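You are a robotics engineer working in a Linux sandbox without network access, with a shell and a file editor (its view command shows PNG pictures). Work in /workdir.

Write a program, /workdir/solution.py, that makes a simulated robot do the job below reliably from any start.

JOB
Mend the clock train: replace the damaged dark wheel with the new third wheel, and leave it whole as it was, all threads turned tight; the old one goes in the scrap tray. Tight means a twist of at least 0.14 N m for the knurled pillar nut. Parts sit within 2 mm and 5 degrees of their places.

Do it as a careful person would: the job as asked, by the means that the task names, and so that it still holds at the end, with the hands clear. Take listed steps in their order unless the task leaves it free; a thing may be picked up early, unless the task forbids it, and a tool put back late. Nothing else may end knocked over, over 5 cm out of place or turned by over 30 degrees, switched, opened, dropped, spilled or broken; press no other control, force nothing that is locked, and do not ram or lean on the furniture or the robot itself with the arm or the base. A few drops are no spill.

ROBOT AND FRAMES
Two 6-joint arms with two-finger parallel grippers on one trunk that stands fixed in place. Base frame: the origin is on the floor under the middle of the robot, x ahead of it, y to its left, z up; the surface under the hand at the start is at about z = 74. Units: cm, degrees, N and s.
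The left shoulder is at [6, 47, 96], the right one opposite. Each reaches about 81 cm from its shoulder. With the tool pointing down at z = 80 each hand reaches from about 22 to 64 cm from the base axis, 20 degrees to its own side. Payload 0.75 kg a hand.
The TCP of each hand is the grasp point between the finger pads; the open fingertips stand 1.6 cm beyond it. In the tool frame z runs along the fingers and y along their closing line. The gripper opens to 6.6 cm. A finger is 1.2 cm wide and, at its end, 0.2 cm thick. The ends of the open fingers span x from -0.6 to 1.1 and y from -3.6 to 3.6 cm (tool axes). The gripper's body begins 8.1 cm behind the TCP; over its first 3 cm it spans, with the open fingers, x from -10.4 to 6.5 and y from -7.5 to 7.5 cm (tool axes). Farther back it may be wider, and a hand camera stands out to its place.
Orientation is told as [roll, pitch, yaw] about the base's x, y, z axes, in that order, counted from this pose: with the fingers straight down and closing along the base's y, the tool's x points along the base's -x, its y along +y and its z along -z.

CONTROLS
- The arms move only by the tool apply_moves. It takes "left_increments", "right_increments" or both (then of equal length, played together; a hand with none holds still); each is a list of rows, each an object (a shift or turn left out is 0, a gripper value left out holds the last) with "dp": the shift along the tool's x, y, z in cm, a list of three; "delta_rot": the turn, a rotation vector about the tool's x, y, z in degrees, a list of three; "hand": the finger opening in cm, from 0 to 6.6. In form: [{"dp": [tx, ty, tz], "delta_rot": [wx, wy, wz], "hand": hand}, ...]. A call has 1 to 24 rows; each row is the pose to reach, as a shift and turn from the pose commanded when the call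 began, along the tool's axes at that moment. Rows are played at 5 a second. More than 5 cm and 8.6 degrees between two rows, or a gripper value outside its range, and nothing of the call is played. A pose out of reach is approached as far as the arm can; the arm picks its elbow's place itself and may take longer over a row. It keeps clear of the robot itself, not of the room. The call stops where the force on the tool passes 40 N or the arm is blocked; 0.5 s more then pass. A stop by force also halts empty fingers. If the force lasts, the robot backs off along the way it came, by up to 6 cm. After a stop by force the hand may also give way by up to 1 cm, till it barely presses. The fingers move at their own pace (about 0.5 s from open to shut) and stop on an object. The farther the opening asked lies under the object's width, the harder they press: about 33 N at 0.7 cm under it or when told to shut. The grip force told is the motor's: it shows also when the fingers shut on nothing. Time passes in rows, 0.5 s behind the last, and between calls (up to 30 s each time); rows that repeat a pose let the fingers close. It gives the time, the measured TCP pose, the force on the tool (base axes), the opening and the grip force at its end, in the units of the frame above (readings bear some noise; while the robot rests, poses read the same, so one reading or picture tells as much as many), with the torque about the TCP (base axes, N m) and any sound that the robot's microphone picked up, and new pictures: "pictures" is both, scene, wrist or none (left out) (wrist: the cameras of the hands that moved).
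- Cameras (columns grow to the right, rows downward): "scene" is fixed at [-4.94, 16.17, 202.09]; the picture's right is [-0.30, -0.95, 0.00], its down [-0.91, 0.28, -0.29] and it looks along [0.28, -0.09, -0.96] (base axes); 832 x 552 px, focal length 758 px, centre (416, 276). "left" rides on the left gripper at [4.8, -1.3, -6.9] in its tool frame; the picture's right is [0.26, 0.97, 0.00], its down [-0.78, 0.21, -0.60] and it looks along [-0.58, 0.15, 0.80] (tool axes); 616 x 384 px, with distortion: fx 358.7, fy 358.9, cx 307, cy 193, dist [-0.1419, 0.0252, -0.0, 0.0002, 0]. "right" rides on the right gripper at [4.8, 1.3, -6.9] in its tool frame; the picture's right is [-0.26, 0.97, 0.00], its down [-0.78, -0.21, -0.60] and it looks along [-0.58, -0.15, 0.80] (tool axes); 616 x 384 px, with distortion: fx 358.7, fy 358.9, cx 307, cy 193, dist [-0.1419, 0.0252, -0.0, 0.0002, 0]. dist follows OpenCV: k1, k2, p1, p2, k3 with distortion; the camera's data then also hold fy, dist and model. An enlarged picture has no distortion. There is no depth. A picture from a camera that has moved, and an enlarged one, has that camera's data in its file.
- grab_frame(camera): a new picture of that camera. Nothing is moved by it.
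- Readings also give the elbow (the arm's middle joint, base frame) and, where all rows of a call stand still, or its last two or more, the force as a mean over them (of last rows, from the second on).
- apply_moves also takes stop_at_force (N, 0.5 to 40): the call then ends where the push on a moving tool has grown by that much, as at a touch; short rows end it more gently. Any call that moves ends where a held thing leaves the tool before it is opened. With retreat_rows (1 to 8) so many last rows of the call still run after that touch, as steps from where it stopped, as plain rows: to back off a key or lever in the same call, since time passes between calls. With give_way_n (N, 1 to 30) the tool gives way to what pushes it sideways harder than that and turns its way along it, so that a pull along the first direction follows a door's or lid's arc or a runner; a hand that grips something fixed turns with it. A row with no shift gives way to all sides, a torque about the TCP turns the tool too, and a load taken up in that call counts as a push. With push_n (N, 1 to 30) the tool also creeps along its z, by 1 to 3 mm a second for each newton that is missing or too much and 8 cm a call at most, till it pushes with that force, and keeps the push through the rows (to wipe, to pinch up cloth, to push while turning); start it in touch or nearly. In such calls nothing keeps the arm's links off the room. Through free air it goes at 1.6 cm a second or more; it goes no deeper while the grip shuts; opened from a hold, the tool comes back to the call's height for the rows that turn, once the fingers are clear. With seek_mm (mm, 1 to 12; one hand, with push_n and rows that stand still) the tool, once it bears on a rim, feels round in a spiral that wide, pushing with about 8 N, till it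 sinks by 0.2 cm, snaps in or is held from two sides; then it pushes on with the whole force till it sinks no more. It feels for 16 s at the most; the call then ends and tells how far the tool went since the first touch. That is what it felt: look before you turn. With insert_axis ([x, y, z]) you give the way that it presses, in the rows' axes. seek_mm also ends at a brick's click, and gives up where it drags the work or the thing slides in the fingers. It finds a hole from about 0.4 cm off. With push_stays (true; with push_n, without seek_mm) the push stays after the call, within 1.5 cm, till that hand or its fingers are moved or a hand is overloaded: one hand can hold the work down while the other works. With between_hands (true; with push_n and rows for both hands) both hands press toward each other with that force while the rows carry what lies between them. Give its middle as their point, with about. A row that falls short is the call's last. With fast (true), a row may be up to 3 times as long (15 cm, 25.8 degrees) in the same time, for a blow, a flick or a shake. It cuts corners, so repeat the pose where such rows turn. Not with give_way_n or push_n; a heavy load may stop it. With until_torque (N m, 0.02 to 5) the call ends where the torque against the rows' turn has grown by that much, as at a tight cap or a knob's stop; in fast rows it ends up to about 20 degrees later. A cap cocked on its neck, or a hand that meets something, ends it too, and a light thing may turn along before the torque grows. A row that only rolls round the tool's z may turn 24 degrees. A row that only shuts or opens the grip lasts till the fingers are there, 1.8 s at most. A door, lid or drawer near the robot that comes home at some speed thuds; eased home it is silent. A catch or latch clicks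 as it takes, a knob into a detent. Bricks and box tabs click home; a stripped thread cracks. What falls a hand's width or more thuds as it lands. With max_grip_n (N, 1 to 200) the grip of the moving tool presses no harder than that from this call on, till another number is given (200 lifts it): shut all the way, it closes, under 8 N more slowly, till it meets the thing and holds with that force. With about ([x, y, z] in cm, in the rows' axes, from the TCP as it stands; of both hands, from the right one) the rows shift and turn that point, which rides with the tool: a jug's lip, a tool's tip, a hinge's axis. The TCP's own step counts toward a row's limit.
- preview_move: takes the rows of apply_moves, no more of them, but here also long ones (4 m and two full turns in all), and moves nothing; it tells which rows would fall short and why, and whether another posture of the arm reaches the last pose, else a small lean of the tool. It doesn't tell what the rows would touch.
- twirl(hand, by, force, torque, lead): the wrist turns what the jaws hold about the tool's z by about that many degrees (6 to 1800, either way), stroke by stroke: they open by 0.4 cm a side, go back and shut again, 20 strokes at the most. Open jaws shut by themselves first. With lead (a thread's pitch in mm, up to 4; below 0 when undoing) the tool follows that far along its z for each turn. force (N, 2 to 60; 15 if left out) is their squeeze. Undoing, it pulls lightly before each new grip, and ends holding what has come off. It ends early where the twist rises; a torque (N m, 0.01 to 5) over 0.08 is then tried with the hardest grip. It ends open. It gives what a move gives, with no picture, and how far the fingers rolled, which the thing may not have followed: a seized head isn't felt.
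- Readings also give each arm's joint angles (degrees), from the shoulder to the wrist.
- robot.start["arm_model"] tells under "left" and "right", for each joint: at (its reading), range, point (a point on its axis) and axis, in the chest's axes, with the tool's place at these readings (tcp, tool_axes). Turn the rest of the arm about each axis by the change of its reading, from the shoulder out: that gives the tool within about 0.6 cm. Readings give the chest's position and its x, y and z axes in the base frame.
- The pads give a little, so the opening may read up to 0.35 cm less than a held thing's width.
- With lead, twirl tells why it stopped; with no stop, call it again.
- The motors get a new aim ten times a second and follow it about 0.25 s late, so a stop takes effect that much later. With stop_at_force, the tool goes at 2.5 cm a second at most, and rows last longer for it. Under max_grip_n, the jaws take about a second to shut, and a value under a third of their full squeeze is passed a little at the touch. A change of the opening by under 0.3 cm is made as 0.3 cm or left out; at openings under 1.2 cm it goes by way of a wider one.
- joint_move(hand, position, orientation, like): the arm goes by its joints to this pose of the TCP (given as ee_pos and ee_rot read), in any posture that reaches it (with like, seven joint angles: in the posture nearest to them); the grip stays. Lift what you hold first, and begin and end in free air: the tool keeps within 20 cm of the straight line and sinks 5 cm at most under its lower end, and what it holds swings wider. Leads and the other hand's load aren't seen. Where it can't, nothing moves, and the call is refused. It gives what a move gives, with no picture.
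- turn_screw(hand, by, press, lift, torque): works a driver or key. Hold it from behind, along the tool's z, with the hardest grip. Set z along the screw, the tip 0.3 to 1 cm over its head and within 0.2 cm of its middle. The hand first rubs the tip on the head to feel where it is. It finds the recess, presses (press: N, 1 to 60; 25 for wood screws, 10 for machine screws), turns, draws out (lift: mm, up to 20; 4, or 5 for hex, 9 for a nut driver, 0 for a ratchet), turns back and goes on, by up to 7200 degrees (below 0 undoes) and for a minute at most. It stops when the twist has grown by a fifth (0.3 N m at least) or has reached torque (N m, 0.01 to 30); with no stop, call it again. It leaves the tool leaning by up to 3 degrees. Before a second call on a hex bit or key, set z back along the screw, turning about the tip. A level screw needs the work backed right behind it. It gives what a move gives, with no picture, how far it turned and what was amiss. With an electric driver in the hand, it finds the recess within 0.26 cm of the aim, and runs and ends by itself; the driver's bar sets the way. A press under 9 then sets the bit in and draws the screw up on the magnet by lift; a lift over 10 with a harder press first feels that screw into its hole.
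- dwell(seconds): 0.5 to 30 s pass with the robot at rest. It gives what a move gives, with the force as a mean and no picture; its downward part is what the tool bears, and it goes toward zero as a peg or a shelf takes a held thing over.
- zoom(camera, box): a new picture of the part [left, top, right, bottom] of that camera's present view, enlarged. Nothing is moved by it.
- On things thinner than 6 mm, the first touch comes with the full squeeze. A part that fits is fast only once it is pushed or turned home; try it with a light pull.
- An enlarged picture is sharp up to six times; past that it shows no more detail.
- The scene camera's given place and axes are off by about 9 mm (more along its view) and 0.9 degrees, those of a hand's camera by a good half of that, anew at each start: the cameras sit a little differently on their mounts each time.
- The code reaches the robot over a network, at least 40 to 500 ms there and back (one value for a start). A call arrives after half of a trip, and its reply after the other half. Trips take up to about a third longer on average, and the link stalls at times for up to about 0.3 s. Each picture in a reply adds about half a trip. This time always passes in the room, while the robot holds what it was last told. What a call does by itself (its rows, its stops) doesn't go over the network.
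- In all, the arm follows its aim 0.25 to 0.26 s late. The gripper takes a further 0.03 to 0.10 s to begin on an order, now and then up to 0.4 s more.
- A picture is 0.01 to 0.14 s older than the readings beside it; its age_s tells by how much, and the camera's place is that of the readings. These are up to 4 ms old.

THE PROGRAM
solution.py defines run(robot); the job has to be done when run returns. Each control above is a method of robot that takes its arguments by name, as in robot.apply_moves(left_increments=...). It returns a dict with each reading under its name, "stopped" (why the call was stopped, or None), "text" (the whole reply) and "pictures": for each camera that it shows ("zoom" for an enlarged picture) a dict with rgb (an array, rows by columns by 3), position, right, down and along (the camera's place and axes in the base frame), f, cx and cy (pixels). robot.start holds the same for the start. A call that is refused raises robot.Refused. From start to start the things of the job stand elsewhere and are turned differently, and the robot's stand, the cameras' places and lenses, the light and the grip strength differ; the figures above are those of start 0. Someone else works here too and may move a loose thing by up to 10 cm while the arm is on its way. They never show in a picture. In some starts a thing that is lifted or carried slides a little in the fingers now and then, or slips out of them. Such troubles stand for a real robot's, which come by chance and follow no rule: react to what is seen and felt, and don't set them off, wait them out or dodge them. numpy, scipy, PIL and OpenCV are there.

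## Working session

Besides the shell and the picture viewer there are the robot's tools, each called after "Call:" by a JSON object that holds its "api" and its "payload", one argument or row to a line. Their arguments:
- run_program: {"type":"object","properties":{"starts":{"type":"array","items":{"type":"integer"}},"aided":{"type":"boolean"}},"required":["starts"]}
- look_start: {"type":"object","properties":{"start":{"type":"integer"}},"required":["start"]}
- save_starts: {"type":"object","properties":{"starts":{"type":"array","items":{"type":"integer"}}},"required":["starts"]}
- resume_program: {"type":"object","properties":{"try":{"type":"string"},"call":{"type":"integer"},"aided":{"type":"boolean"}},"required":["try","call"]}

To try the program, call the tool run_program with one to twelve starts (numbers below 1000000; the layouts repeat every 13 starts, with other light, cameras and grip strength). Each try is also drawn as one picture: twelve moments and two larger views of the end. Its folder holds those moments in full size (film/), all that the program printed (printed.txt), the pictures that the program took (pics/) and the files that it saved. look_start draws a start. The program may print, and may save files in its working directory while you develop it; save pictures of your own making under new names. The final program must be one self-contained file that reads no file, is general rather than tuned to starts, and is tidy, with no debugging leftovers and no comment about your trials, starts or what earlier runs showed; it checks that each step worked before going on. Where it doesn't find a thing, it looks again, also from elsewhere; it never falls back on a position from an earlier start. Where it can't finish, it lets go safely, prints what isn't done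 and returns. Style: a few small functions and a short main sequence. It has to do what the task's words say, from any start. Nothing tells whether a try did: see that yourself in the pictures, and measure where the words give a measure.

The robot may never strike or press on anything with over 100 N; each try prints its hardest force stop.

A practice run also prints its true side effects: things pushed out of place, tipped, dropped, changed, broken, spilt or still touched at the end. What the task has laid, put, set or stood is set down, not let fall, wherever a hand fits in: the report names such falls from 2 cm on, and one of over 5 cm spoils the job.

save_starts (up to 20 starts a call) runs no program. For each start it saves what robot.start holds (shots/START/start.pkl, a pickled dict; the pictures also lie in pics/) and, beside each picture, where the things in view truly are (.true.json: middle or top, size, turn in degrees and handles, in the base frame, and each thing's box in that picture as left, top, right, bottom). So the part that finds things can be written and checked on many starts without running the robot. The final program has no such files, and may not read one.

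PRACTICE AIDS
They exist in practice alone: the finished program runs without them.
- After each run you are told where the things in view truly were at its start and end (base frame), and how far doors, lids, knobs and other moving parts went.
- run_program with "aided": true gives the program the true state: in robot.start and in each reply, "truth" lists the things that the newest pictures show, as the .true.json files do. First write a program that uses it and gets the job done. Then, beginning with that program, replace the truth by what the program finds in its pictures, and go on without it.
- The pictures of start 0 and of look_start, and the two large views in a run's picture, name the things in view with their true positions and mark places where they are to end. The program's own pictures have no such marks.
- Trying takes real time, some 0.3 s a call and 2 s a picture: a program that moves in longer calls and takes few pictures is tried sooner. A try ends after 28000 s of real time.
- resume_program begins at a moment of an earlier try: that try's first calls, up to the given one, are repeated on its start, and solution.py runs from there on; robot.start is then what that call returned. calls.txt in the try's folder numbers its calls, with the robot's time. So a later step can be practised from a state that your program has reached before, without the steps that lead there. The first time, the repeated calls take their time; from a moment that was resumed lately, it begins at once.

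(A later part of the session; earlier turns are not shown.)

```bash
cd /workdir; cat src/50_bench.py; cat src/30_shapes.py
```

```text
# ---------------------------------------------------------------- the things and the table

class Thing:
    """Something on the table: it has a shape, the rests in which it may lie, and a pose once it is found."""
    rests, pose, half_height, wobble, feet, least_edges = (np.eye(4),), None, 0, (1, 1, 8), np.zeros((1, 3)), 50
    astray = lodged = False

    def guesses(self, place):
        """For each rest, the ways in which it may lie at a place."""
        return [[spun(azimuth, (*place[:2], TABLE)) @ rest for azimuth in self.azimuths] for rest in self.rests]

    def middle(self, pose):
        return carry(pose, UP * self.half_height)

    def borne_out(self, view, pose):
        """The pose in which it lies by its marks, when its outline fits a view in the given one; or None."""
        return pose

    @property
    def bulk(self):
        """The room that it takes up."""
        return as_seen(self.shape, self.pose, self.pose[:3, 3] + UP * 50).moved(self.pose)


class Movement(Thing):
    name, azimuths = 'movement', range(0, 180, 8)

    def __init__(self):
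        self.fitted = {*ARBORS, 'bridge', *PILLARS}

    def shape(self, eye, up):
        return movement_shape(self.fitted)


class Tray(Thing):
    name, azimuths, floor = 'scrap tray', range(0, 180, 15), .4

    def shape(self, eye, up):
        return Shape([('red', slab(5.5, 6.5, .4, 0, 2.4))])

    def holds(self, place):
        return np.all(np.abs(carry(inverse(self.pose), place)[:2]) < (5, 6))

    @property
    def bulk(self):
        walls = [slab(.3, 6.5, .1, 0, 2.4) + (side * 5.2, 0, 0) for side in (-1, 1)]
        walls += [slab(5.5, .3, .1, 0, 2.4) + (0, side * 6.2, 0) for side in (-1, 1)]
        return Shape([('red', solid) for solid in walls + [slab(5.5, 6.5, .4, 0, self.floor)]]).moved(self.pose)


class Part(Thing):
    """A part of the movement, with the ways to hold it. A grasp is the tool's pose in the part's frame.

    Held at one of its leans, the part can be fitted; the other holds only serve to move it. It meets its hole
    or stud at the height entry over its seat, and is clear of all at the height lift. The fingers dig so much
    deeper than the grasp, if nothing is in their way.
    """
    spins = seat_spins = range(0, 360, 15)
    other_holds, twist, sidestep, dig, step_back, roll = (), 1.5, 0, 0, 5, 0

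    def __init__(self, name, key, movement, place):
        self.name, self.key = name, key
        self.pose = self.seat = movement.pose @ frame(position=place)
        self.fitted = True

    @property
    def seated(self):
        """Its pose while it is fitted."""
        return self.seat

    def grasp(self, spin, lean, height=None):
        point = self.pad_point(lean)
        corner = (FINGERTIP + (.5, 0, 0) - point)[[0, 2]] @ heading(90 - abs(lean))[:2]
        return tool_pose(UP * (height or self.lowest_hold + corner), spin, lean, point)

    def pad_point(self, lean):
        return FINGERTIP

    def tipping(self, grasp):
        """How it is turned from its usual rest as it is set down with a grasp."""
        return np.eye(4)

    def blindness(self, poses):
        """How badly the camera would make the part out over its seat, from each of the tool poses."""
        return 0

    def seen_in(self, hand, view, pose):
        """Its pose, which is about the given one, as the camera of the hand that holds it shows it; or None."""
        view = view.without(fingers_shape(hand.gap).moved(hand.pose))
        return between_pads(view, self.shape, pose, hand.pose, (0, -10, 10))


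class Nut(Part):
    """undone counts its turns from tight; after so many TURNS it only rests on its stud."""
    PITCH, TURNS, undone = .1, 6, 0
    shape = staticmethod(nut_shape)
    width, opening, lowest_hold, half_height, least_edges = 2.16, 3.3, .27, .7, 16
    entry, lift, leans, azimuths = STUD_TOP - NUT_SEAT, 3., (0, 15, 23, 30, 37), range(0, 180, 15)
    footprint, feet = circle(1.7, 0), np.vstack([circle(.65, 0), cylinder(1.08, .3, 1.4)])
    rests = np.eye(4), frame(turn([0, 180, 0]), UP * 1.4), frame(turn([0, 90, 0]), (-.7, 0, 1.08))
    other_holds = [(way * lean, .8) for lean in (57, 72, 90, 142) for way in (-1, 1)]

    def guesses(self, place):
        upright, upside_down, on_side = super().guesses(place)
        return [upright[:1], upside_down[:1], on_side] if self.astray else [upright[:1]]

    def borne_out(self, view, pose):
        """Where the end toward the camera is plain, it has no collar. On its side it has to stand out all round."""
        middle = carry(pose, UP * .85)
        if abs(pose[2, 2]) > .5:
            rings = middle + [circle(radius, .55) for radius in np.arange(.5, .83, .04)]
            light = sample(view.rgb.mean(2), view.project(rings))
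            plain = not self.astray or np.median(np.ptp(light, axis=0)) < .125 * light.mean()
            return pose if plain == (pose[2, 2] > 0) else swung(pose, middle, pose[:3, 0] * 180)
        toward, away = sorted((pose, swung(pose, middle, UP * 180)), key=lambda each: each[:3, 2] @ (view.pose[:3, 3] - middle))
        face, collar = circle(.88, .3)[[4, 5, 6, 18, 19, 20]], circle(.6, .1)[[9, 10, 11, 13, 14, 15]]
        plain = view.colour(carry(toward, collar))[0] < 1.35 * view.colour(carry(toward, face))[0]
        return None if view.share(middle + circle(2, 0), 'steel') > .25 else away if plain else toward

    @property
    def seated(self):
        return shifted(self.seat, UP * self.PITCH * np.clip(self.undone, 0, self.TURNS))

    def pad_point(self, lean):
        """Leaning pads reach past the stud, so that the knurl lies on them with all its height."""
        return FINGERTIP + ((lean / 100, 0, 0) if abs(lean) < 45 else (0, 0, -.5 if abs(lean) < 120 else -.1))

    def tipping(self, grasp):
        """Taken from its side or from below, it is set on its rim, and tips into the nearest rest by itself."""
        lean = angle(grasp[:3, 2], -UP)
        tipped = swung(np.eye(4), UP * self.half_height, (0, (lean - 36) * (lean > 45), 0))
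        return shifted(tipped, -UP * carry(tipped, self.feet)[:, 2].min())

    def seen_in(self, hand, view, pose):
        """Only its top shows well, which tells the line of sight but neither the distance nor a tilt."""
        if angle(pose[:3, 2], -hand.pose[:3, 2]) > 45:
            return None
        colour = ' '.join(f'{value:.0f}' for value in view.colour(carry(pose, circle(.68, 1.4))))
        middle = carry(pose, UP * 1.4)
        top = Shape([(colour, circle(1, 1.4)), ('no ' + colour, circle(.32, 1.4))]).moved(pose)
        slide, score = best_slide(view, top, view.project(top.points), 25, 1)
        eye = view.pose[:3, 3]
        seen = eye + unit(view.ray(view.project(middle) + slide)) * np.linalg.norm(middle - eye)
        return shifted(pose, seen - middle) if score > .2 else None


class Bridge(Part):
    width, opening, lowest_hold, half_height = 2., 3.4, .05, .2
    entry, lift, leans, azimuths = STUD_TOP - BRIDGE_SEAT, 4.5, (0, 12, 24), range(0, 360, 6)
    spins, seat_spins, twist, dig = (0, 180), (0,), .5, .4
    footprint = np.vstack([lattice((-9.7, -1, 0), (9.7, 1, 0)), lattice((-1, -1.8, 0), (1, 1.8, 0))])

    def shape(self, eye, up):
        return bridge_shape() + Shape([('no bright', circle(.17, .4, x)) for x in ARBORS.values()])

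    def borne_out(self, view, pose):
        """Its long edges fit anywhere along it, so the hole of each jewel in view has to be dark."""
        return pose if max(view.share(carry(pose, circle(.06, .4, x)), 'bright') for x in ARBORS.values()) < .5 else None

    def seen_in(self, hand, view, pose):
        """Its edges are lost against the brass behind it, but its jewels always show between the fingers."""
        return between_pads(view, jewels_shape, pose, hand.pose, (0, -4, 4, -8, 8, -13, 13, -18, 18))


class Wheel(Part):
    width, opening, half_height, wobble, sidestep, step_back, least_edges = .6, 1.6, 3.3, (10, 10, 10), .2, 0, 62
    entry, lift, leans, azimuths, roll = PLATE_TOP - WHEEL_SEAT, 8., (27, 34, 20), range(0, 360, 10), 12
    other_holds = [(-27, None)] + [(way * lean, height) for way in (-1, 1) for lean, height in (
        (45, None), (60, None), (75, None), (88, 5.5), (88, 1.5), (105, 1.5), (120, 1.5))]
    footprint = np.vstack([lattice((-3, -.8, 0), (3, .8, 0)), lattice((-1, -2.5, 0), (1.8, 2.5, 0))])

    def __init__(self, name, key, movement, material='bright'):
        super().__init__(name, key, movement, (ARBORS[key], 0, WHEEL_SEAT))
        radius, low, high = DISCS[key]
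        self.material, self.lowest_hold = material, high + .5
        self.feet = np.vstack([circle(.15, 0), cylinder(radius, low, high), UP * 6.6])
        self.rests = [self.lying(tilt, height) for tilt, height in (
            (np.degrees(np.arctan2(low, radius - .15)), .13), (np.degrees(np.arctan2(6.6 - high, -radius)), None),
            (30, .1), (45, .1))]

    @staticmethod
    def lying(tilt, height):
        """The wheel tipped over by so much, with its middle over the origin; on its top pivot without a height."""
        axis = turn([0, tilt, 0])[:, 2]
        return frame(turn([0, tilt, 0]), (-3.3 * axis[0], 0, -6.6 * axis[2] if height is None else height))

    def shape(self, eye, up):
        return wheel_shape(self.key, self.material, eye)

    def pad_point(self, lean):
        """The more the arbor crosses the pads, the farther back it has to lie."""
        return FINGERTIP - UP * max(56 - abs(90 - abs(lean)), 0) / 100

    def tipping(self, grasp):
        """Held from beyond its lower end, it is set on its rim, and tips into its rest by itself."""
        radius, low, _ = DISCS[self.key]
        return swung(np.eye(4), np.array([radius, 0, low]), (0, 20 * (grasp[2, 2] > .1), 0))

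    def blindness(self, poses):
        """Seen along the train, it has brass behind it."""
        return 1.5 * (poses[:, :3, 1] @ self.seat[:3, 1]) ** 4

    def standing_pose(self, views):
        """How it leans in its hole, and how clearly the bright top of its arbor shows that; upright if unseen."""
        foot, tilts = carry(self.seat, UP * self.entry), lattice((-15, -15, 0), (15, 15, 0), .7)
        tilts = tilts[np.linalg.norm(tilts, axis=1) < 16.5]
        tops = foot + 5.4 * turn(tilts)[:, None, :, 2] + circle(.2, 0)
        gleam = np.mean([view.gleam(tops + .15 * unit((view.pose[:3, 3] - foot) * [1, 1, 0])) for view in views], (0, 2))
        return swung(self.seat, foot, tilts[gleam.argmax()] * (gleam.max() > .45)), gleam.max()

    def lodged_pose(self, views, room):
        """How it lies among some points in the room, and how clearly the gleam of its arbor in several views shows that.

        Random lines through the brightest points are scored, and the best are varied by less and less.
        """
        heights, random = np.arange(-.6, 7.3, .4), np.random.default_rng(0)
        steel = (np.abs(heights - self.half_height) < 3.4) & (np.abs(heights - DISCS[self.key][2]) > .3)
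        points = room[np.argsort(-sum(view.gleam(room) for view in views))[:1000]].repeat(80, 0)
        axes = unit(random.normal(size=points.shape))
        ends = points - axes * random.uniform(0, 6.6, (len(axes), 1))
        for spread in (.4, .3, .2, .15, .1, .05, 0):
            lines, (_, aside, up) = ends[:, None] + axes[:, None] * heights[:, None], carry(inverse(self.seat), ends + 3.3 * axes).T
            scores = np.mean([view.gleam(lines) @ (2 * steel - 1) * (1 - (axes @ unit(points[0] - view.pose[:3, 3])) ** 2)
                              for view in views], 0) * (axes[:, 2] < .94) * (np.abs(aside) < 6.5) * (up < 5.4) / steel.sum()
            best = np.argsort(-scores)[:300].repeat(30)
            ends, tops = (lines[best, k] + spread * random.normal(size=(len(best), 3)) for k in (0, -1))
            axes = unit(tops - ends)
            ends = ends - axes * heights[0]
        return frame(Rotation.align_vectors(axes[:1], [UP])[0].as_matrix(), ends[0]), scores.max()


class Bench:
    """The table as the scene camera shows it, in square cells: the mat, and how high leaflets and blocks may stand."""
    CELL, CORNER, SIZE, BLOCK = .25, np.array([0, -70]), (380, 560), 2.

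    def __init__(self, view, movement):
        self.places = np.dstack(np.mgrid[:self.SIZE[0], :self.SIZE[1]]) * self.CELL + self.CORNER
        pixels = view.project(np.dstack([self.places, np.full(self.SIZE, TABLE)]))
        colours, seen = sample(view.rgb, pixels), sample(view.valid, pixels)
        mat, paper, wood = (likeness(colours, name) * seen > .5 for name in ('mat', 'paper', 'wood'))
        offsets, away = self.places - movement[:2, 3], movement[:2, 1] * np.sign(movement[:2, 1] @ movement[:2, 3])
        self.mat = self.closed(mat, 3)
        leaflets = self.slopes(self.closed(paper & (offsets @ away > 6), 5), offsets)
        blocks = self.blocks(wood, (np.linalg.norm(offsets, axis=2) < 36) & (leaflets == 0))
        self.heights = np.maximum(leaflets, self.BLOCK * blocks)
        self.tops = self.BLOCK * self.closed(blocks, 7, cv2.MORPH_ERODE)

    @staticmethod
    def closed(mask, size, kind=cv2.MORPH_CLOSE):
        return cv2.morphologyEx(mask.astype(np.uint8), kind, np.ones((size, size), np.uint8))

    def blocks(self, wood, near):
        """The broad patches of wood on the mat."""
        inside = np.zeros(self.SIZE, np.uint8)
        paint(inside, np.argwhere(self.closed(self.mat * near, 9, cv2.MORPH_OPEN))[:, ::-1], 0, 1)
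        return cv2.morphologyEx(inside * wood, cv2.MORPH_OPEN, cv2.getStructuringElement(cv2.MORPH_ELLIPSE, (17, 17)))

    def slopes(self, paper, offsets):
        """Each large sheet of paper is taken for a leaflet that rises steeply from its edge nearest the movement."""
        heights = np.zeros(self.SIZE)
        for contour in cv2.findContours(paper, cv2.RETR_EXTERNAL, cv2.CHAIN_APPROX_SIMPLE)[0]:
            if cv2.contourArea(contour) * self.CELL ** 2 > 150:
                inside = self.closed(cv2.fillPoly(np.zeros_like(paper), [contour], 1), 41) > 0
                nearest = offsets[inside][np.linalg.norm(offsets[inside], axis=1).argmin()]
                heights[inside] = np.clip(2.9 * (offsets[inside] - nearest) @ unit(nearest), 1, 28)
        return heights

    def cells(self, points):
        return np.clip((points[..., :2] - self.CORNER) / self.CELL + .5, 0, np.array(self.SIZE) - 1).astype(int)

    def read(self, layer, points):
        cells = self.cells(points)
        return layer[cells[..., 0], cells[..., 1]]

    def widened(self, layer, by):
        return cv2.dilate(layer, np.ones((2 * round(by / self.CELL) + 1,) * 2, np.uint8))


class Relief:
    """The bench with the known shapes on it, as the gripper has to keep clear of it, with so much to spare.

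    room is how far the free mat reaches round each cell. The fingers keep over the known heights, and the
    gripper's body over the rough ones, which allow for clutter wherever there is no mat.
    """
    CLUTTER = 3.

    def __init__(self, bench, shapes, spare):
        self.bench, self.spare, tops = bench, spare, np.zeros(bench.SIZE, np.float32)
        solids = [corners for shape in shapes for _, corners in shape.solids]
        for corners in sorted(solids, key=lambda corners: corners[:, 2].max()):
            paint(tops, bench.cells(corners)[:, ::-1], 0, corners[:, 2].max() - TABLE)
        self.room = cv2.distanceTransform(bench.mat * (tops == 0), cv2.DIST_L2, 5) * bench.CELL
        tops = np.maximum(tops, bench.heights)
        tops[bench.places[..., 0] < TRUNK_FRONT - 2.5] = TRUNK_TOP - TABLE
        self.known = bench.widened(tops, .25 + spare)
        self.rough = bench.widened(np.maximum(tops, self.CLUTTER * (bench.mat == 0)), 1 + spare)

    def height_over(self, layer, points):
        return np.min(points[..., 2] - self.bench.read(layer, points), -1) - TABLE

    def clears(self, poses, gap, margin=-.1):
        """Whether the gripper keeps over what is under it, at a pose or at each of several."""
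        fingers = self.height_over(self.known, carry(poses, finger_points(round(gap, 1))))
        return np.minimum(fingers, self.height_over(self.rough, carry(poses, GRIPPER_BODY)) - .9 - self.spare) > margin

    def allows(self, hand, pose, gap, margin=-.1, bend=17):
        """Whether a hand can take a pose with its elbow and wrist bent, and clear of the things and the robot."""
        joints = hand.joints_for(pose) if self.clears(pose, gap, margin) else None
        return joints is not None and joints[2] > bend + 4 * self.spare and joints[4] > 12 and hand.clear_of_trunk(joints, gap)

    def workable(self, hand, pose, part, rise):
        """Whether a hand can come down on a part from so high."""
        return self.allows(hand, pose, part.opening) and self.allows(hand, shifted(pose, UP * rise), part.opening, bend=14)

    def passable(self, hand, start, end):
        """Whether the way between two sets of joint angles leads through free air."""
        points = np.vstack([hand.lowest_points(), GRIPPER_BODY])
        return all(self.height_over(self.rough, carry(hand.pose_at(joints), points)) > 1.2
                   and hand.clear_of_trunk(joints, hand.gap) for joints in np.linspace(start, end, 25)[1:-1])


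# ---------------------------------------------------------------- what the things look like
# The movement's frame: x along the train from the barrel to the escape wheel, z up from the table top.
# A loose part's frame has its origin in the middle of its underside (a wheel's: at its lower pivot's end).

TABLE = 74.0
PLATE_TOP, WHEEL_SEAT, BRIDGE_SEAT, NUT_SEAT, STUD_TOP = 2.2, 1.6, 7.6, 8.0, 8.95
PILLARS = (-8.7, 8.7)
ARBORS = {'barrel': -4.2, 'centre': -.476, 'third': 2.747, 'escape': 5.58}
DISCS = {'barrel': (3.1, .7, 2.5), 'centre': (2.6, 2.8, 3.05), 'third': (2.2, 3.5, 3.75), 'escape': (1.65, 4.2, 4.45)}
TEETH, OPENINGS = .24, {'centre': 2.3, 'third': 1.93, 'escape': 1.42}
CORNERS = [(a, b) for a in (-1, 1) for b in (-1, 1)]
FINGERTIP, FULL_GAP = np.array([.25, 0, 1.6]), 6.6


def circle(radius, z, x=0., y=0., sides=24):
    around = np.linspace(0, 2 * np.pi, sides, endpoint=False)
    return np.c_[x + radius * np.cos(around), y + radius * np.sin(around), np.full(sides, z)]


def cylinder(radius, low, high, x=0., y=0., sides=24):
    return np.vstack([circle(radius, z, x, y, sides) for z in (low, high)])


def slab(half_x, half_y, rounding, low, high):
    return np.vstack([cylinder(rounding, low, high, a * (half_x - rounding), b * (half_y - rounding))
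                      for a, b in CORNERS])


def lattice(low, high, spacing=1.3):
    """Points that fill a box."""
    axes = [np.linspace(a, b, int(np.ceil((b - a) / spacing)) + 1) for a, b in zip(low, high)]
    return np.stack(np.meshgrid(*axes), -1).reshape(-1, 3)


GRIPPER_BODY = np.vstack([lattice((-3.5, -7.5, -12), (3.5, 7.5, -8), 2), lattice((-10.4, -2.6, -14), (-4, 2.6, -9.7), 2),
                          lattice((3.5, -2.8, -8.5), (6.5, 2.8, -6)), lattice((-4, -4, -24), (6, 4, -14), 4)])


@functools.cache
def finger_points(gap):
    """Points on both fingers, in the tool's frame."""
    points = []
    for z in np.r_[1.6:-2:-.4, -2:-8:-1]:
        low, high, thick = (np.interp(z, [-4.5, -1.4, 1.6], values)
                            for values in ([-2.3, -1.07, -.25], [2.2, 1.42, .75], [3, 1.33, .15]))
        points += [(x, side * (gap / 2 + y), z) for x in np.linspace(low, high, 5)
                   for y in (0, thick / 2, thick) for side in (-1, 1)]
    return np.array(points)


def fingers_shape(gap):
    """The last 3 cm of both fingers, in the tool's frame; what lies behind only hides."""
    solids = []
    for side in (-1, 1):
        tip = [(x, y, 1.6) for x in (-.25, .75) for y in (0, .15)]
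        rear = [(-1.07, .17, -1.4), (1.3, .17, -1.4), (-1.07, 1.33, -1.4), (1.42, 1.33, -1.4)]
        root = [(x, y, z) for x in (-1.3, 1.6) for y in (0, 1.7) for z in (-1.1, -2.5)]
        root += [(x, y, -4.5) for x in (-2.3, 2.2) for y in (0, 3)]
        for material, corners in (('black', tip + rear), (None, root)):
            solids.append((material, (np.array(corners) + [0, gap / 2, 0]) * [1, side, 1]))
    return Shape(solids)


def jewels_shape(*_):
    return Shape([('steel', circle(.38, .4, x)) for x in ARBORS.values()])


def bridge_shape():
    return Shape([('bright', slab(9.7, 1, .99, 0, .4))]) + jewels_shape()


def nut_shape(eye, up):
    """Only what faces up counts, since the rest mirrors the table."""
    collar, knurl = cylinder(.65, 0, .3), cylinder(1.08, .3, 1.4, sides=48)
    if abs(up[2]) > .5:
        face, inner, hole = (1.4, 1.2, 1.4) if up[2] > 0 else (.3, .5, 0)
        top = [('steel', np.vstack([circle(1.02, face, sides=48), circle(1.05, inner, sides=48)]))]
        return Shape(([(None, collar)] + top if up[2] > 0 else top + [(None, collar)]) + [('no steel', circle(.325, hole))])
    face = circle(1.05, 1.4 if eye[2] > .85 else .3, sides=48)
    return Shape([('steel', knurl), ('no steel', face), (None, face[face[:, :2] @ eye[:2] < 0] * [1.1, 1.1, 1])])


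def wheel_shape(name, material, eye):
    """A wheel as seen from a point: the nearer solids come last."""
    radius, low, high = DISCS[name]
    lower = [('arbor', cylinder(.15, 0, .6)), ('arbor', cylinder(.3, .6, low - .9)),
             ('arbor', cylinder(.47, low - .9, low - .2))]
    upper = [(None, cylinder(.5, high, high + .25)), ('arbor', cylinder(.3, high + .25, 6)),
             ('arbor', cylinder(.15, 6, 6.4))]
    disc, toward = [(material, cylinder(radius + TEETH, low, high, sides=48))], unit(eye - UP * low)
    if abs(toward[2]) > .35:
        opening = circle(OPENINGS[name], low, sides=48)
        opening[opening[:, :2] @ toward[:2] * toward[2] > 0, 2] = high
        disc.append(('no ' + material, opening))
    return Shape(lower + disc + upper if toward[2] > 0 else upper[::-1] + disc + lower[::-1])


def movement_shape(fitted):
    """The movement with those of its wheels, its bridge and its nuts (named by their x) that are fitted."""
    solids = [('wood', slab(11.2, 5.48, .15, 0, 1))]
    solids += [('steel', circle(.36, 1.15, a * 10.4, b * 4.7)) for a, b in CORNERS]
    solids += [('brass', slab(10, 4.2, 1, 1.8, PLATE_TOP))]
    solids += [('steel', circle(.36, PLATE_TOP, a * 8.6, b * 3)) for a, b in CORNERS]
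    wheels = [name for name in ARBORS if name in fitted | {'barrel'}]
    solids += [('no brass', circle(.17, PLATE_TOP, ARBORS[name])) for name in ARBORS if name not in wheels]
    for name in wheels:
        radius, low, high = DISCS[name]
        solids += [(None, cylinder(radius + TEETH, WHEEL_SEAT + low, WHEEL_SEAT + high, ARBORS[name])),
                   (None, cylinder(.35, PLATE_TOP, 8.2, ARBORS[name]))]
    solids += [(None, cylinder(.7, PLATE_TOP, BRIDGE_SEAT, x)) for x in PILLARS]
    if 'bridge' in fitted:
        solids += bridge_shape().moved(frame(position=UP * BRIDGE_SEAT)).solids
    for x in PILLARS:
        stud = np.vstack([cylinder(.3, NUT_SEAT, STUD_TOP - .1, x), circle(.22, STUD_TOP, x)])
        solids += [(None, cylinder(1.15, NUT_SEAT, 9.4, x)) if x in fitted else ('steel', stud)]
    return Shape(solids)
```

```bash
cd /workdir; cat src/80_steps.py src/90_main.py
```

```text
# ---------------------------------------------------------------- taking and laying down

def find_near(shop, hand, part, hover):
    """The pose of a loose part as a hand sees it from behind its pose over it, else from around that; or None."""
    place, gap, relief = part.middle(part.pose), part.opening + 2.5, shop.relief(part)
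    back = shifted(hover, hover[:3, 2] * [-1, -1, 0] * part.step_back)
    around = [swung(hover @ frame(position=(ahead, 0, -3)), place, UP * yaw) for ahead, yaw in ((0, 25), (0, -25), (3, 0))]
    for pose in [back if relief.allows(hand, back, gap) else hover] + [pose for pose in around if relief.allows(hand, pose, gap)]:
        shop.travel(hand, pose, gap)
        seen = shop.spot(hand.unhidden(shop.look(hand)), part, place, 4)
        if seen is not None:
            return seen
    return None


def approach(shop, hand, part, grasp):
    """Brings the open fingers over a part and looks; gives the grasp as it then is, or None to plan anew."""
    planned = part.pose @ grasp
    hover = shifted(planned, UP * HOVER)
    if part.fitted or part.lodged:
        shop.come_over(hand, part, hover, part.opening)
        shop.look(hand)
        return grasp
    seen = find_near(shop, hand, part, hover)
    part.pose = shop.search(part) if seen is None else seen
    grasp = min((spun(spin) @ grasp for spin in part.spins), key=lambda g: np.abs(difference(part.pose @ g, planned)).sum())
    miss = difference(part.pose @ grasp, planned)
    near = seen is not None and np.linalg.norm(miss[:3]) < 3 and np.linalg.norm(miss[3:]) < 20
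    return grasp if near and shop.relief(part, -.25).workable(hand, part.pose @ grasp, part, HOVER) else None


def close_on(hand, part, grasp):
    """Lowers the fingers round a part and shuts them; tells whether they have it."""
    goal = shifted(part.pose @ grasp, -UP * part.dig * part.fitted)
    hand.line(shifted(goal, UP * 2.5), speed=2, gap=part.opening)
    hand.line(goal, speed=1, free=False)
    hand.settle(goal, across=.12, height=.1, tries=3)
    if part.dig and not part.fitted:
        hand.line(shifted(goal, -UP * part.dig), speed=.2, free=False)
    hand.grip(0)
    if not -.32 < hand.gap - part.width < (.55 if part.lodged else .18):
        hand.grip(part.opening)
        hand.line(shifted(goal, UP * HOVER))
        if part.lodged:
            raise Failed(f'the fingers missed the {part.name}')
        return False
    hand.seize(part, grasp)
    return True


def take(shop, hand, part, grasp):
    """Lifts a part just clear of its place; tells whether the hand has it."""
    grasp = approach(shop, hand, part, grasp)
    if grasp is None or not close_on(hand, part, grasp):
        return False
    if part.fitted and isinstance(part, Nut):
        unscrew(shop, hand, part)
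    else:
        hand.line(shifted(hand.pose, UP * 1.5), speed=.5)
    if part.fitted and isinstance(part, Wheel):
        shop.lift(hand, part.lift - 1.5)
    part.fitted = part.lodged = False
    return True


def sink(hand, goal, heights, push=3.):
    """Goes down toward a pose, height by height, till the tool bears on something; tells whether it did."""
    hand.line(shifted(goal, UP * heights[0]), speed=1, free=False)
    unloaded = hand.force[2]
    for height in heights[1:]:
        hand.line(shifted(goal, UP * height), speed=.3, free=False)
        if hand.force[2] - unloaded > push:
            return True
    return False


def let_go(shop, hand, part, pose, *gaps):
    """Opens the fingers, gap by gap, so that a part that starts to roll comes to rest between them; then lifts them."""
    part.pose, hand.part = pose, None
    hand.relax()
    for gap in gaps:
        hand.play([hand.aim] * 4, gap)
    shop.lift(hand, HOVER)


def place_is_free(shop, view, part, pose):
    """Whether a view shows the tray, or bare mat, where a part is to lie."""
    place, tray = part.middle(pose), shop.tray
    if tray.holds(place):
        return refine(shop.masked(view, tray), tray.shape, tray.pose, tray.pose, [.3] * 3 + [1] * 3).support > .75
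    return view.share(carry(spun(bearing(pose[:3, 0]), (*place[:2], TABLE)), part.footprint), 'mat') > .85


def lay(shop, hand, holds):
    """Sets the held part down on the mat, for one of the holds to take it again; without any, in the tray."""
    part = hand.part
    for last_try in (False, False, True):
        pose, grasp = last_move(shop, hand, holds)
        shop.travel(hand, shifted(pose @ grasp, UP * HOVER))
        if place_is_free(shop, hand.unhidden(shop.look(hand)), part, pose) or last_try:
            break
        shop.review([shop.tray] + shop.loose_parts())
    sink(hand, pose @ grasp, np.r_[.7, .15:-.9:-.25])
    let_go(shop, hand, part, shop.grounded(part, pose, UP), part.width + .6, max(part.opening, 3))
    seen = shop.spot(hand.unhidden(shop.look(hand)), part, part.middle(part.pose), 4)
    part.pose = part.pose if seen is None else seen


def drag(shop, part, hand, touch, way):
    """Draws a part along the table, with the shut fingertips on its top."""
    seen = find_near(shop, hand, part, shifted(touch, UP * HOVER))
    if seen is not None:
        part.pose, touch = seen, shifted(touch, (part.middle(seen) - part.middle(part.pose)) * [1, 1, 0])
    shop.travel(hand, shifted(touch, UP * HOVER), 0)
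    hand.line(shifted(touch, UP * 1.5), speed=1.5)
    hand.settle(shifted(touch, UP * 1.2), across=.12)
    if sink(hand, touch, np.r_[1.2:-1.3:-.25], 4):
        pressing = hand.aim - hand.lag.mean(0)
        path = hand.straight(hand.pose_at(pressing), shifted(hand.pose_at(pressing), way), pressing) or []
        hand.follow([pressing] + path, speed=.4, free=False)
    part.pose = shifted(part.pose, carry(hand.pose - touch, FINGERTIP) * [1, 1, 0])
    shop.lift(hand, HOVER)
    shop.review([part])


def make_room(shop, part):
    """Draws a part that lies too tight to be gripped into the open, or else moves the nearest nut out of its way."""
    move = None if isinstance(part, Wheel) else drag_move(shop, part)
    if move:
        return drag(shop, part, *move)
    outline = carry(part.pose, part.footprint)
    nuts = [(np.linalg.norm(outline - nut.middle(nut.pose), axis=1).min(), nut) for nut in shop.loose_parts()
            if isinstance(nut, Nut) and not isinstance(part, Nut)]
    distance, nut = min(nuts, key=lambda each: each[0], default=(np.inf, None))
    if distance > 6:
        raise Failed(f'the {part.name} lies out of reach')
    return bring(shop, nut, fitting_holds(shop, nut))


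def straighten(shop, wheel):
    """Takes a wheel that leans in its hole by the top, and sets it upright."""
    holds = [(0, hand, lean, 5.1) for hand in shop.hands for lean in (0, 15, 30)]
    hold, grasp = next(grasps(shop.relief(wheel), wheel, wheel.pose, holds, wheel.spins), (None, None))
    if hold and close_on(hold[1], wheel, approach(shop, hold[1], wheel, grasp)):
        hold[1].line(wheel.seat @ inverse(hold[1].hold), speed=.3, free=False)
        let_go(shop, hold[1], wheel, wheel.seat, wheel.opening)


def check_train(shop):
    """While the bridge is off, looks at the wheels in the movement and straightens those that were knocked askew."""
    fitted = [part for part in shop.parts if part.fitted]
    for _ in range(5) if all(isinstance(part, Wheel) for part in fitted) else ():
        view = shop.close_up(shop.overview(), carry(shop.movement.pose, UP * BRIDGE_SEAT))
        wheel, pose = min(((wheel, wheel.standing_pose([view])[0]) for wheel in fitted), key=lambda each: each[1][2, 2])
        if angle(pose[:3, 2], UP) < 3.5:
            return
        wheel.pose = pose
        straighten(shop, wheel)
        wheel.pose = wheel.seat


def bring(shop, part, next_holds):
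    """Lays a part on the mat so that one of the next holds can take it; without any, in the tray."""
    for _ in range(6):
        if part.fitted:
            check_train(shop)
        move = first_move(shop, part, (fitting_holds if part.fitted else all_holds)(shop, part), next_holds)
        if move is None and part.fitted:
            raise Failed(f'there is no place to lay the {part.name}')
        if move is None:
            make_room(shop, part)
        elif take(shop, move[0], part, move[1]):
            hand, grasp, pose = move
            shop.travel(hand, shifted(pose @ grasp, UP * HOVER))
            hand.gauge(shop.look(hand))
            return lay(shop, hand, next_holds)
    raise Failed(f'the {part.name} could not be picked up')


def fetch(shop, part):
    """Takes a loose part in a hold in which it can be fitted, if need be after laying it elsewhere; gives the hand."""
    holds = fitting_holds(shop, part)
    for _ in range(7):
        options = (option for spare in SPARES[1:] for option in grasps(shop.relief(part, spare), part, part.pose, holds, part.spins))
        hold, grasp = next(options, (None, None))
        if hold is None:
            bring(shop, part, holds)
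        elif take(shop, hold[1], part, grasp):
            shop.lift(hold[1], HOVER - 1.5)
            hold[1].gauge(shop.look(hold[1]))
            return hold[1]
    raise Failed(f'the {part.name} could not be picked up')


# ---------------------------------------------------------------- fitting

PECKS = [(0, 0), (0, 0), (.12, 0), (-.12, 0), (0, .12), (0, -.12), (.22, .1), (-.22, -.1), (.22, -.1), (-.22, .1)]


def line_up(shop, hand, seat, across):
    """Brings the held part just over a seat, after a last look; gives the tool's pose with the part on it."""
    part = hand.part
    hand.line(shifted(seat, UP * (part.entry + .7)) @ inverse(hand.hold), speed=1.5)
    hand.gauge(shop.look(hand))
    goal = seat @ inverse(hand.hold)
    hand.settle(shifted(goal, UP * (part.entry + .45)), hand.hold[:3, 3], across, height=.2, twist=part.twist)
    return goal


def peck(shop, hand, seat):
    """Sinks the held part toward a seat; gives how high over the seat it comes to bear."""
    sink(hand, line_up(shop, hand, seat, .05), np.arange(hand.part.entry + .2, -.25, -.22), 4)
    return (hand.pose @ hand.hold - seat)[2, 3]


def find_holes(shop, hand, seat):
    """Lowers the held wheel or bridge, here and there, till it goes in; tells whether it did.

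    The camera tells little of how far off the part is. The first touch beside the hole makes up for that.
    """
    part = hand.part
    ways = np.array([heading(yaw_of(hand.pose) + quarter) for quarter in (0, 90)])
    for count, offset in enumerate(PECKS):
        rise = peck(shop, hand, shifted(seat, offset @ ways))
        if rise < .3:
            return True
        if count == 0 and abs(rise - part.entry) < .35:
            sight_line = hand.pose[:3, :3] @ (hand.hold - hand.mount)[:3, 3]
            seat = shifted(seat, sight_line * (rise - part.entry) / sight_line[2])
        hand.line(shifted(hand.pose, UP * (part.entry + .5 - rise)), speed=.5, free=False)
    return False


def find_stud(shop, hand, seat):
    """Feels the held nut onto its stud; tells whether it seems to sit there. The arm yields outward as it presses."""
    nut, inward = hand.part, unit((hand.chain.shoulder - seat[:3, 3]) * [1, 1, 0])
    goal = line_up(shop, hand, shifted(seat, .15 * inward), .08)
    hand.line(shifted(goal, UP * (nut.entry + .1)), speed=.3, free=False)
    hand.play([hand.aim] * 2, push_n=5, seek_mm=4, insert_axis=(-hand.reading[2, :3]).tolist())
    miss = (hand.pose @ hand.hold - seat)[:3, 3]
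    return np.linalg.norm(miss[:2]) < .55 and -.35 < miss[2] < nut.entry


def insert(shop, hand):
    """Lowers the held part till it is in its hole or on its studs, and keeps hold of it; tells whether it went in."""
    part = hand.part
    goal = next(seat_poses(shop.relief(part, -.25), hand, part, hand.hold), (None, None))[1]
    if goal is None:
        return False
    seat, aside = goal @ hand.hold, part.sidestep * shop.movement.pose[:3, 0]
    shop.come_over(hand, part, shifted(goal, aside + UP * part.lift))
    hand.gauge(shop.look(hand))
    hand.line(shifted(seat, aside + UP * (part.entry + 1.2)) @ inverse(hand.hold), speed=1.5)
    if (find_stud if isinstance(part, Nut) else find_holes)(shop, hand, seat):
        return True
    shop.lift(hand, part.lift - (hand.pose @ hand.hold - seat)[2, 3])
    return False


def put_in(shop, hand, part):
    """Brings the held part onto its seat, a nut by turning it down tight; tells whether that worked."""
    if isinstance(part, Nut):
        return any(insert(shop, hand) and screw_on(shop, hand, part) for _ in range(2))
    return insert(shop, hand)


def fit(shop, part):
    """Fetches a loose part and puts it in its place."""
    if part.lodged:
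        bring(shop, part, fitting_holds(shop, part))
    for _ in range(3):
        check_train(shop)
        hand = fetch(shop, part)
        if put_in(shop, hand, part):
            let_go(shop, hand, part, part.seat, part.opening)
            part.fitted = True
            return
        lay(shop, hand, fitting_holds(shop, part))
    raise Failed(f'the {part.name} does not go into its place')


# ---------------------------------------------------------------- threads

class Wrench:
    """A hand that turns a nut on its stud, stroke by stroke."""
    EASY_GRIP = 1.7

    def __init__(self, shop, hand, nut):
        self.shop, self.hand, self.nut, self.misses = shop, hand, nut, 0
        self.lean = min(nut.leans, key=lambda lean: abs(lean - angle(hand.pose[:3, 2], -UP)))
        self.ends = sweep(shop.relief(nut), hand, nut, self.lean)
        hand.part, nut.fitted, nut.undone = None, True, np.clip(nut.undone, 0, nut.TURNS)

    @property
    def spin(self):
        return self.ends[0] + (yaw_of(inverse(self.nut.seat) @ self.hand.pose) - self.ends[0] + 15) % 360 - 15

    def pose(self, spin):
        return self.nut.seated @ self.nut.grasp(spin, self.lean)

    def offset(self):
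        """How far the pads are off their place on the nut, in the tool's frame."""
        return carry(inverse(self.pose(self.spin)) @ self.hand.pose, FINGERTIP) - FINGERTIP

    def grips(self):
        return abs(self.hand.gap - self.nut.width) < .4

    def swing(self, start, by, climb, gap, pace=None, **options):
        """Sets the fingers to a gap, then turns a pose round the stud as it climbs; tells whether it got there."""
        hand, path = self.hand, [self.hand.joints]
        for share in np.linspace(0, 1, int(abs(by) / (pace or (12 if self.lean else 23))) + 2)[1:]:
            pose = shifted(swung(start, self.nut.seat[:3, 3], UP * by * share), UP * climb * share)
            path.append(hand.joints_for(pose, path[-1]))
            if path[-1] is None:
                raise Failed(f'the {self.nut.name} is out of reach')
        aims = hand.aims_along(path, 1.5)
        return hand.play([hand.aim] + aims + aims[-1:], gap, fast=True, **options)

    def set_on(self, spin):
        self.hand.settle(self.pose(spin), across=.2, height=.2, twist=3, tries=4)
        if np.linalg.norm(self.offset()) > .45:
            self.start_over()

    def start_over(self):
        """Lifts the fingers clear of a nut that they have missed, looks, and lowers them round it again."""
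        self.misses += 1
        if self.misses > 2:
            raise Lost(f'the fingers get no hold on the {self.nut.name}')
        hand, spin = self.hand, np.clip(self.spin, *self.ends)
        hand.line(shifted(hand.pose, UP * 2), speed=1, free=False)
        hand.line(shifted(self.pose(spin), UP * 2.2), speed=1, free=False, gap=self.nut.opening)
        self.shop.look(hand)
        hand.line(self.pose(spin), speed=1, free=False)
        self.set_on(spin)

    def go_back(self, spin):
        """Swings the open fingers to a spin."""
        self.swing(self.pose(self.spin), spin - self.spin, 0, self.nut.opening)
        self.set_on(spin)

    def stroke(self, spin, gap=0, press=0., **options):
        """Grips the nut and turns it to a spin, following its thread; tells whether it got there.

        The pads may roll off a nut that resists. They are then set round it again.
        """
        hand, nut, first = self.hand, self.nut, self.spin
        start = shifted(self.pose(first) @ frame(position=self.offset() * [1, 0, 1]), -UP * press)
        done = self.swing(start, spin - first, (spin - first) / 360 * nut.PITCH, gap, **options)
        if not self.grips():
            self.start_over()
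            return False
        self.misses, nut.undone = 0, nut.undone + (self.spin - first) / 360
        hand.feel(FINGERTIP, nut.middle(nut.seated))
        return done

    def comes_off(self):
        """Pulls at the nut, if it is gripped. If that lifts it off its stud, it is in the hand from then on."""
        hand, nut, start = self.hand, self.nut, self.hand.pose
        for pull in (.8, 1.4, 2) if self.grips() else ():
            hand.line(shifted(start, UP * pull), speed=.7, free=False)
            risen = carry(hand.pose - start, FINGERTIP)[2]
            if not self.grips():
                self.start_over()
                return False
            if hand.force[2] < -9:
                break
            if risen > .5:
                nut.fitted, nut.undone, nut.pose = False, nut.TURNS, shifted(nut.seated, UP * risen)
                hand.seize(nut, nut.grasp(self.spin, self.lean))
                return True
        hand.line(start, free=False)
        return False

    def run_down(self):
        """Turns the nut down with an easy grip till it meets the bridge."""
        for _ in range(int(10 * 360 / np.ptp(self.ends))):
            self.go_back(self.ends[1])
            free = self.stroke(self.ends[0], self.EASY_GRIP, until_torque=.1)
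            if self.nut.undone < (-1.5 if free else .5):
                return

    def tighten(self, twist):
        """Turns on slowly with the full grip; tells whether the twist came up so far before the pads slipped."""
        self.go_back(min(self.spin + 40, self.ends[1]))
        return not self.stroke(self.spin - 40, pace=2.5, until_torque=twist) and self.grips()


def unscrew(shop, hand, nut):
    """Undoes the gripped nut till a pull lifts it off its stud, and keeps hold of it."""
    wrench = Wrench(shop, hand, nut)
    hand.feel(FINGERTIP, nut.middle(nut.seated))
    if wrench.ends[1] - wrench.spin > 120:
        wrench.stroke(wrench.spin + 80)
    for _ in range(int(13 * 360 / np.ptp(wrench.ends))):
        wrench.stroke(wrench.ends[1])
        if nut.undone > nut.TURNS - .1 and wrench.comes_off():
            return
        wrench.go_back(wrench.ends[0])
    raise Failed(f'the {nut.name} does not come off')


def screw_on(shop, hand, nut):
    """Turns the nut, which rests on its stud, down and tight. If its thread does not take, it stays in the hand."""
    wrench = Wrench(shop, hand, nut)
    if wrench.spin - wrench.ends[0] < 100:
        wrench.stroke(min(wrench.spin + 40, wrench.ends[1]), press=.2)
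    wrench.stroke(wrench.ends[0], press=.2)
    if wrench.comes_off():
        return False
    for twist in [np.clip(.009 * hand.squeeze, .17, .24)] + [.15] * 4:
        wrench.run_down()
        if wrench.tighten(twist):
            return True
    print(f'The {nut.name} is turned as far as the pads hold, but its twist is not confirmed.')
    return True


# ---------------------------------------------------------------- the job

def list_parts(shop):
    """The nuts, the bridge, the escape wheel and the damaged wheel in the order in which they come out; the new wheel."""
    movement = shop.movement
    shop.parts = [Nut(f'{end} pillar nut', x, movement, (x, 0, NUT_SEAT)) for end, x in zip(('first', 'second'), PILLARS)]
    shop.parts += [Bridge('train bridge', 'bridge', movement, (0, 0, BRIDGE_SEAT)), Wheel('escape wheel', 'escape', movement),
                   Wheel('damaged wheel', 'third', movement, 'dark'), Wheel('new wheel', 'third', movement)]
    new = shop.parts[-1]
    shop.parts.append(Wheel('centre wheel', 'centre', movement))
    new.fitted, new.pose = False, None
    new.pose = shop.search(new)
    return shop.parts[:-1]


def take_out(shop, part):
    bring(shop, part, fitting_holds(shop, part))


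def scrap(shop, part):
    """Lays a part in the tray and looks whether it is there."""
    for _ in range(3):
        bring(shop, part, [])
        shop.review([shop.tray, part])
        if shop.tray.holds(part.middle(part.pose)):
            return
    raise Failed(f'the {part.name} does not stay in the tray')


def free_hand(shop):
    """Lets the hand that is at work lay down what it holds, or open and lift clear."""
    hand = shop.busy
    if hand and not hand.part and hand.gap < 3:
        hand.grip(max(hand.gap + 1, 2))
    if hand:
        hand.line(shop.raised(hand, hand.pose, 86), speed=1.5, free=False)
    if hand and hand.part:
        lay(shop, hand, all_holds(shop, hand.part))


def find_again(shop, part):
    """Looks for a part that has gone astray, and first for what it may have hit. If it lies nowhere, it is on its seat."""
    part.fitted, part.lodged, part.astray = False, False, True
    shop.review([other for other in shop.loose_parts() if other is not part])
    try:
        part.pose = shop.search(part)
    except Failed:
        seen = shop.search_movement(part) if isinstance(part, Wheel) else None
        part.fitted, part.lodged, part.pose = (True, False, part.seated) if seen is None else (False, True, seen)


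def persist(shop, step, part):
    """Does a step; where that fails, frees the hand, finds the part again and begins anew."""
    for _ in range(3):
        try:
            return step(shop, part)
        except Failed as trouble:
            print(f'Trying again: {trouble}.')
            with contextlib.suppress(Lost):
                free_hand(shop)
            if isinstance(trouble, Lost) or part.astray or not part.fitted:
                find_again(shop, part)
    return step(shop, part)


def run(robot):
    shop, undone = Workshop(robot), ['find the parts and mend the train']
    try:
        shop.survey()
        first_nut, second_nut, bridge, escape, damaged, new = list_parts(shop)
        steps = [(take_out, part) for part in (first_nut, second_nut, bridge, escape)] + [(scrap, damaged)]
        steps += [(fit, part) for part in (new, escape, bridge, second_nut, first_nut)]
        undone = [f'{step.__name__.replace("_", " ")} the {part.name}' for step, part in steps]
        for step, part in steps:
            persist(shop, step, part)
            undone.pop(0)
        shop.park()
    except (Failed, robot.Refused) as trouble:
        print(f'Stopped: {trouble}. Not done: {", ".join(undone) or "park the hand"}.')
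        with contextlib.suppress(Failed, robot.Refused):
            free_hand(shop)
            shop.park()
```

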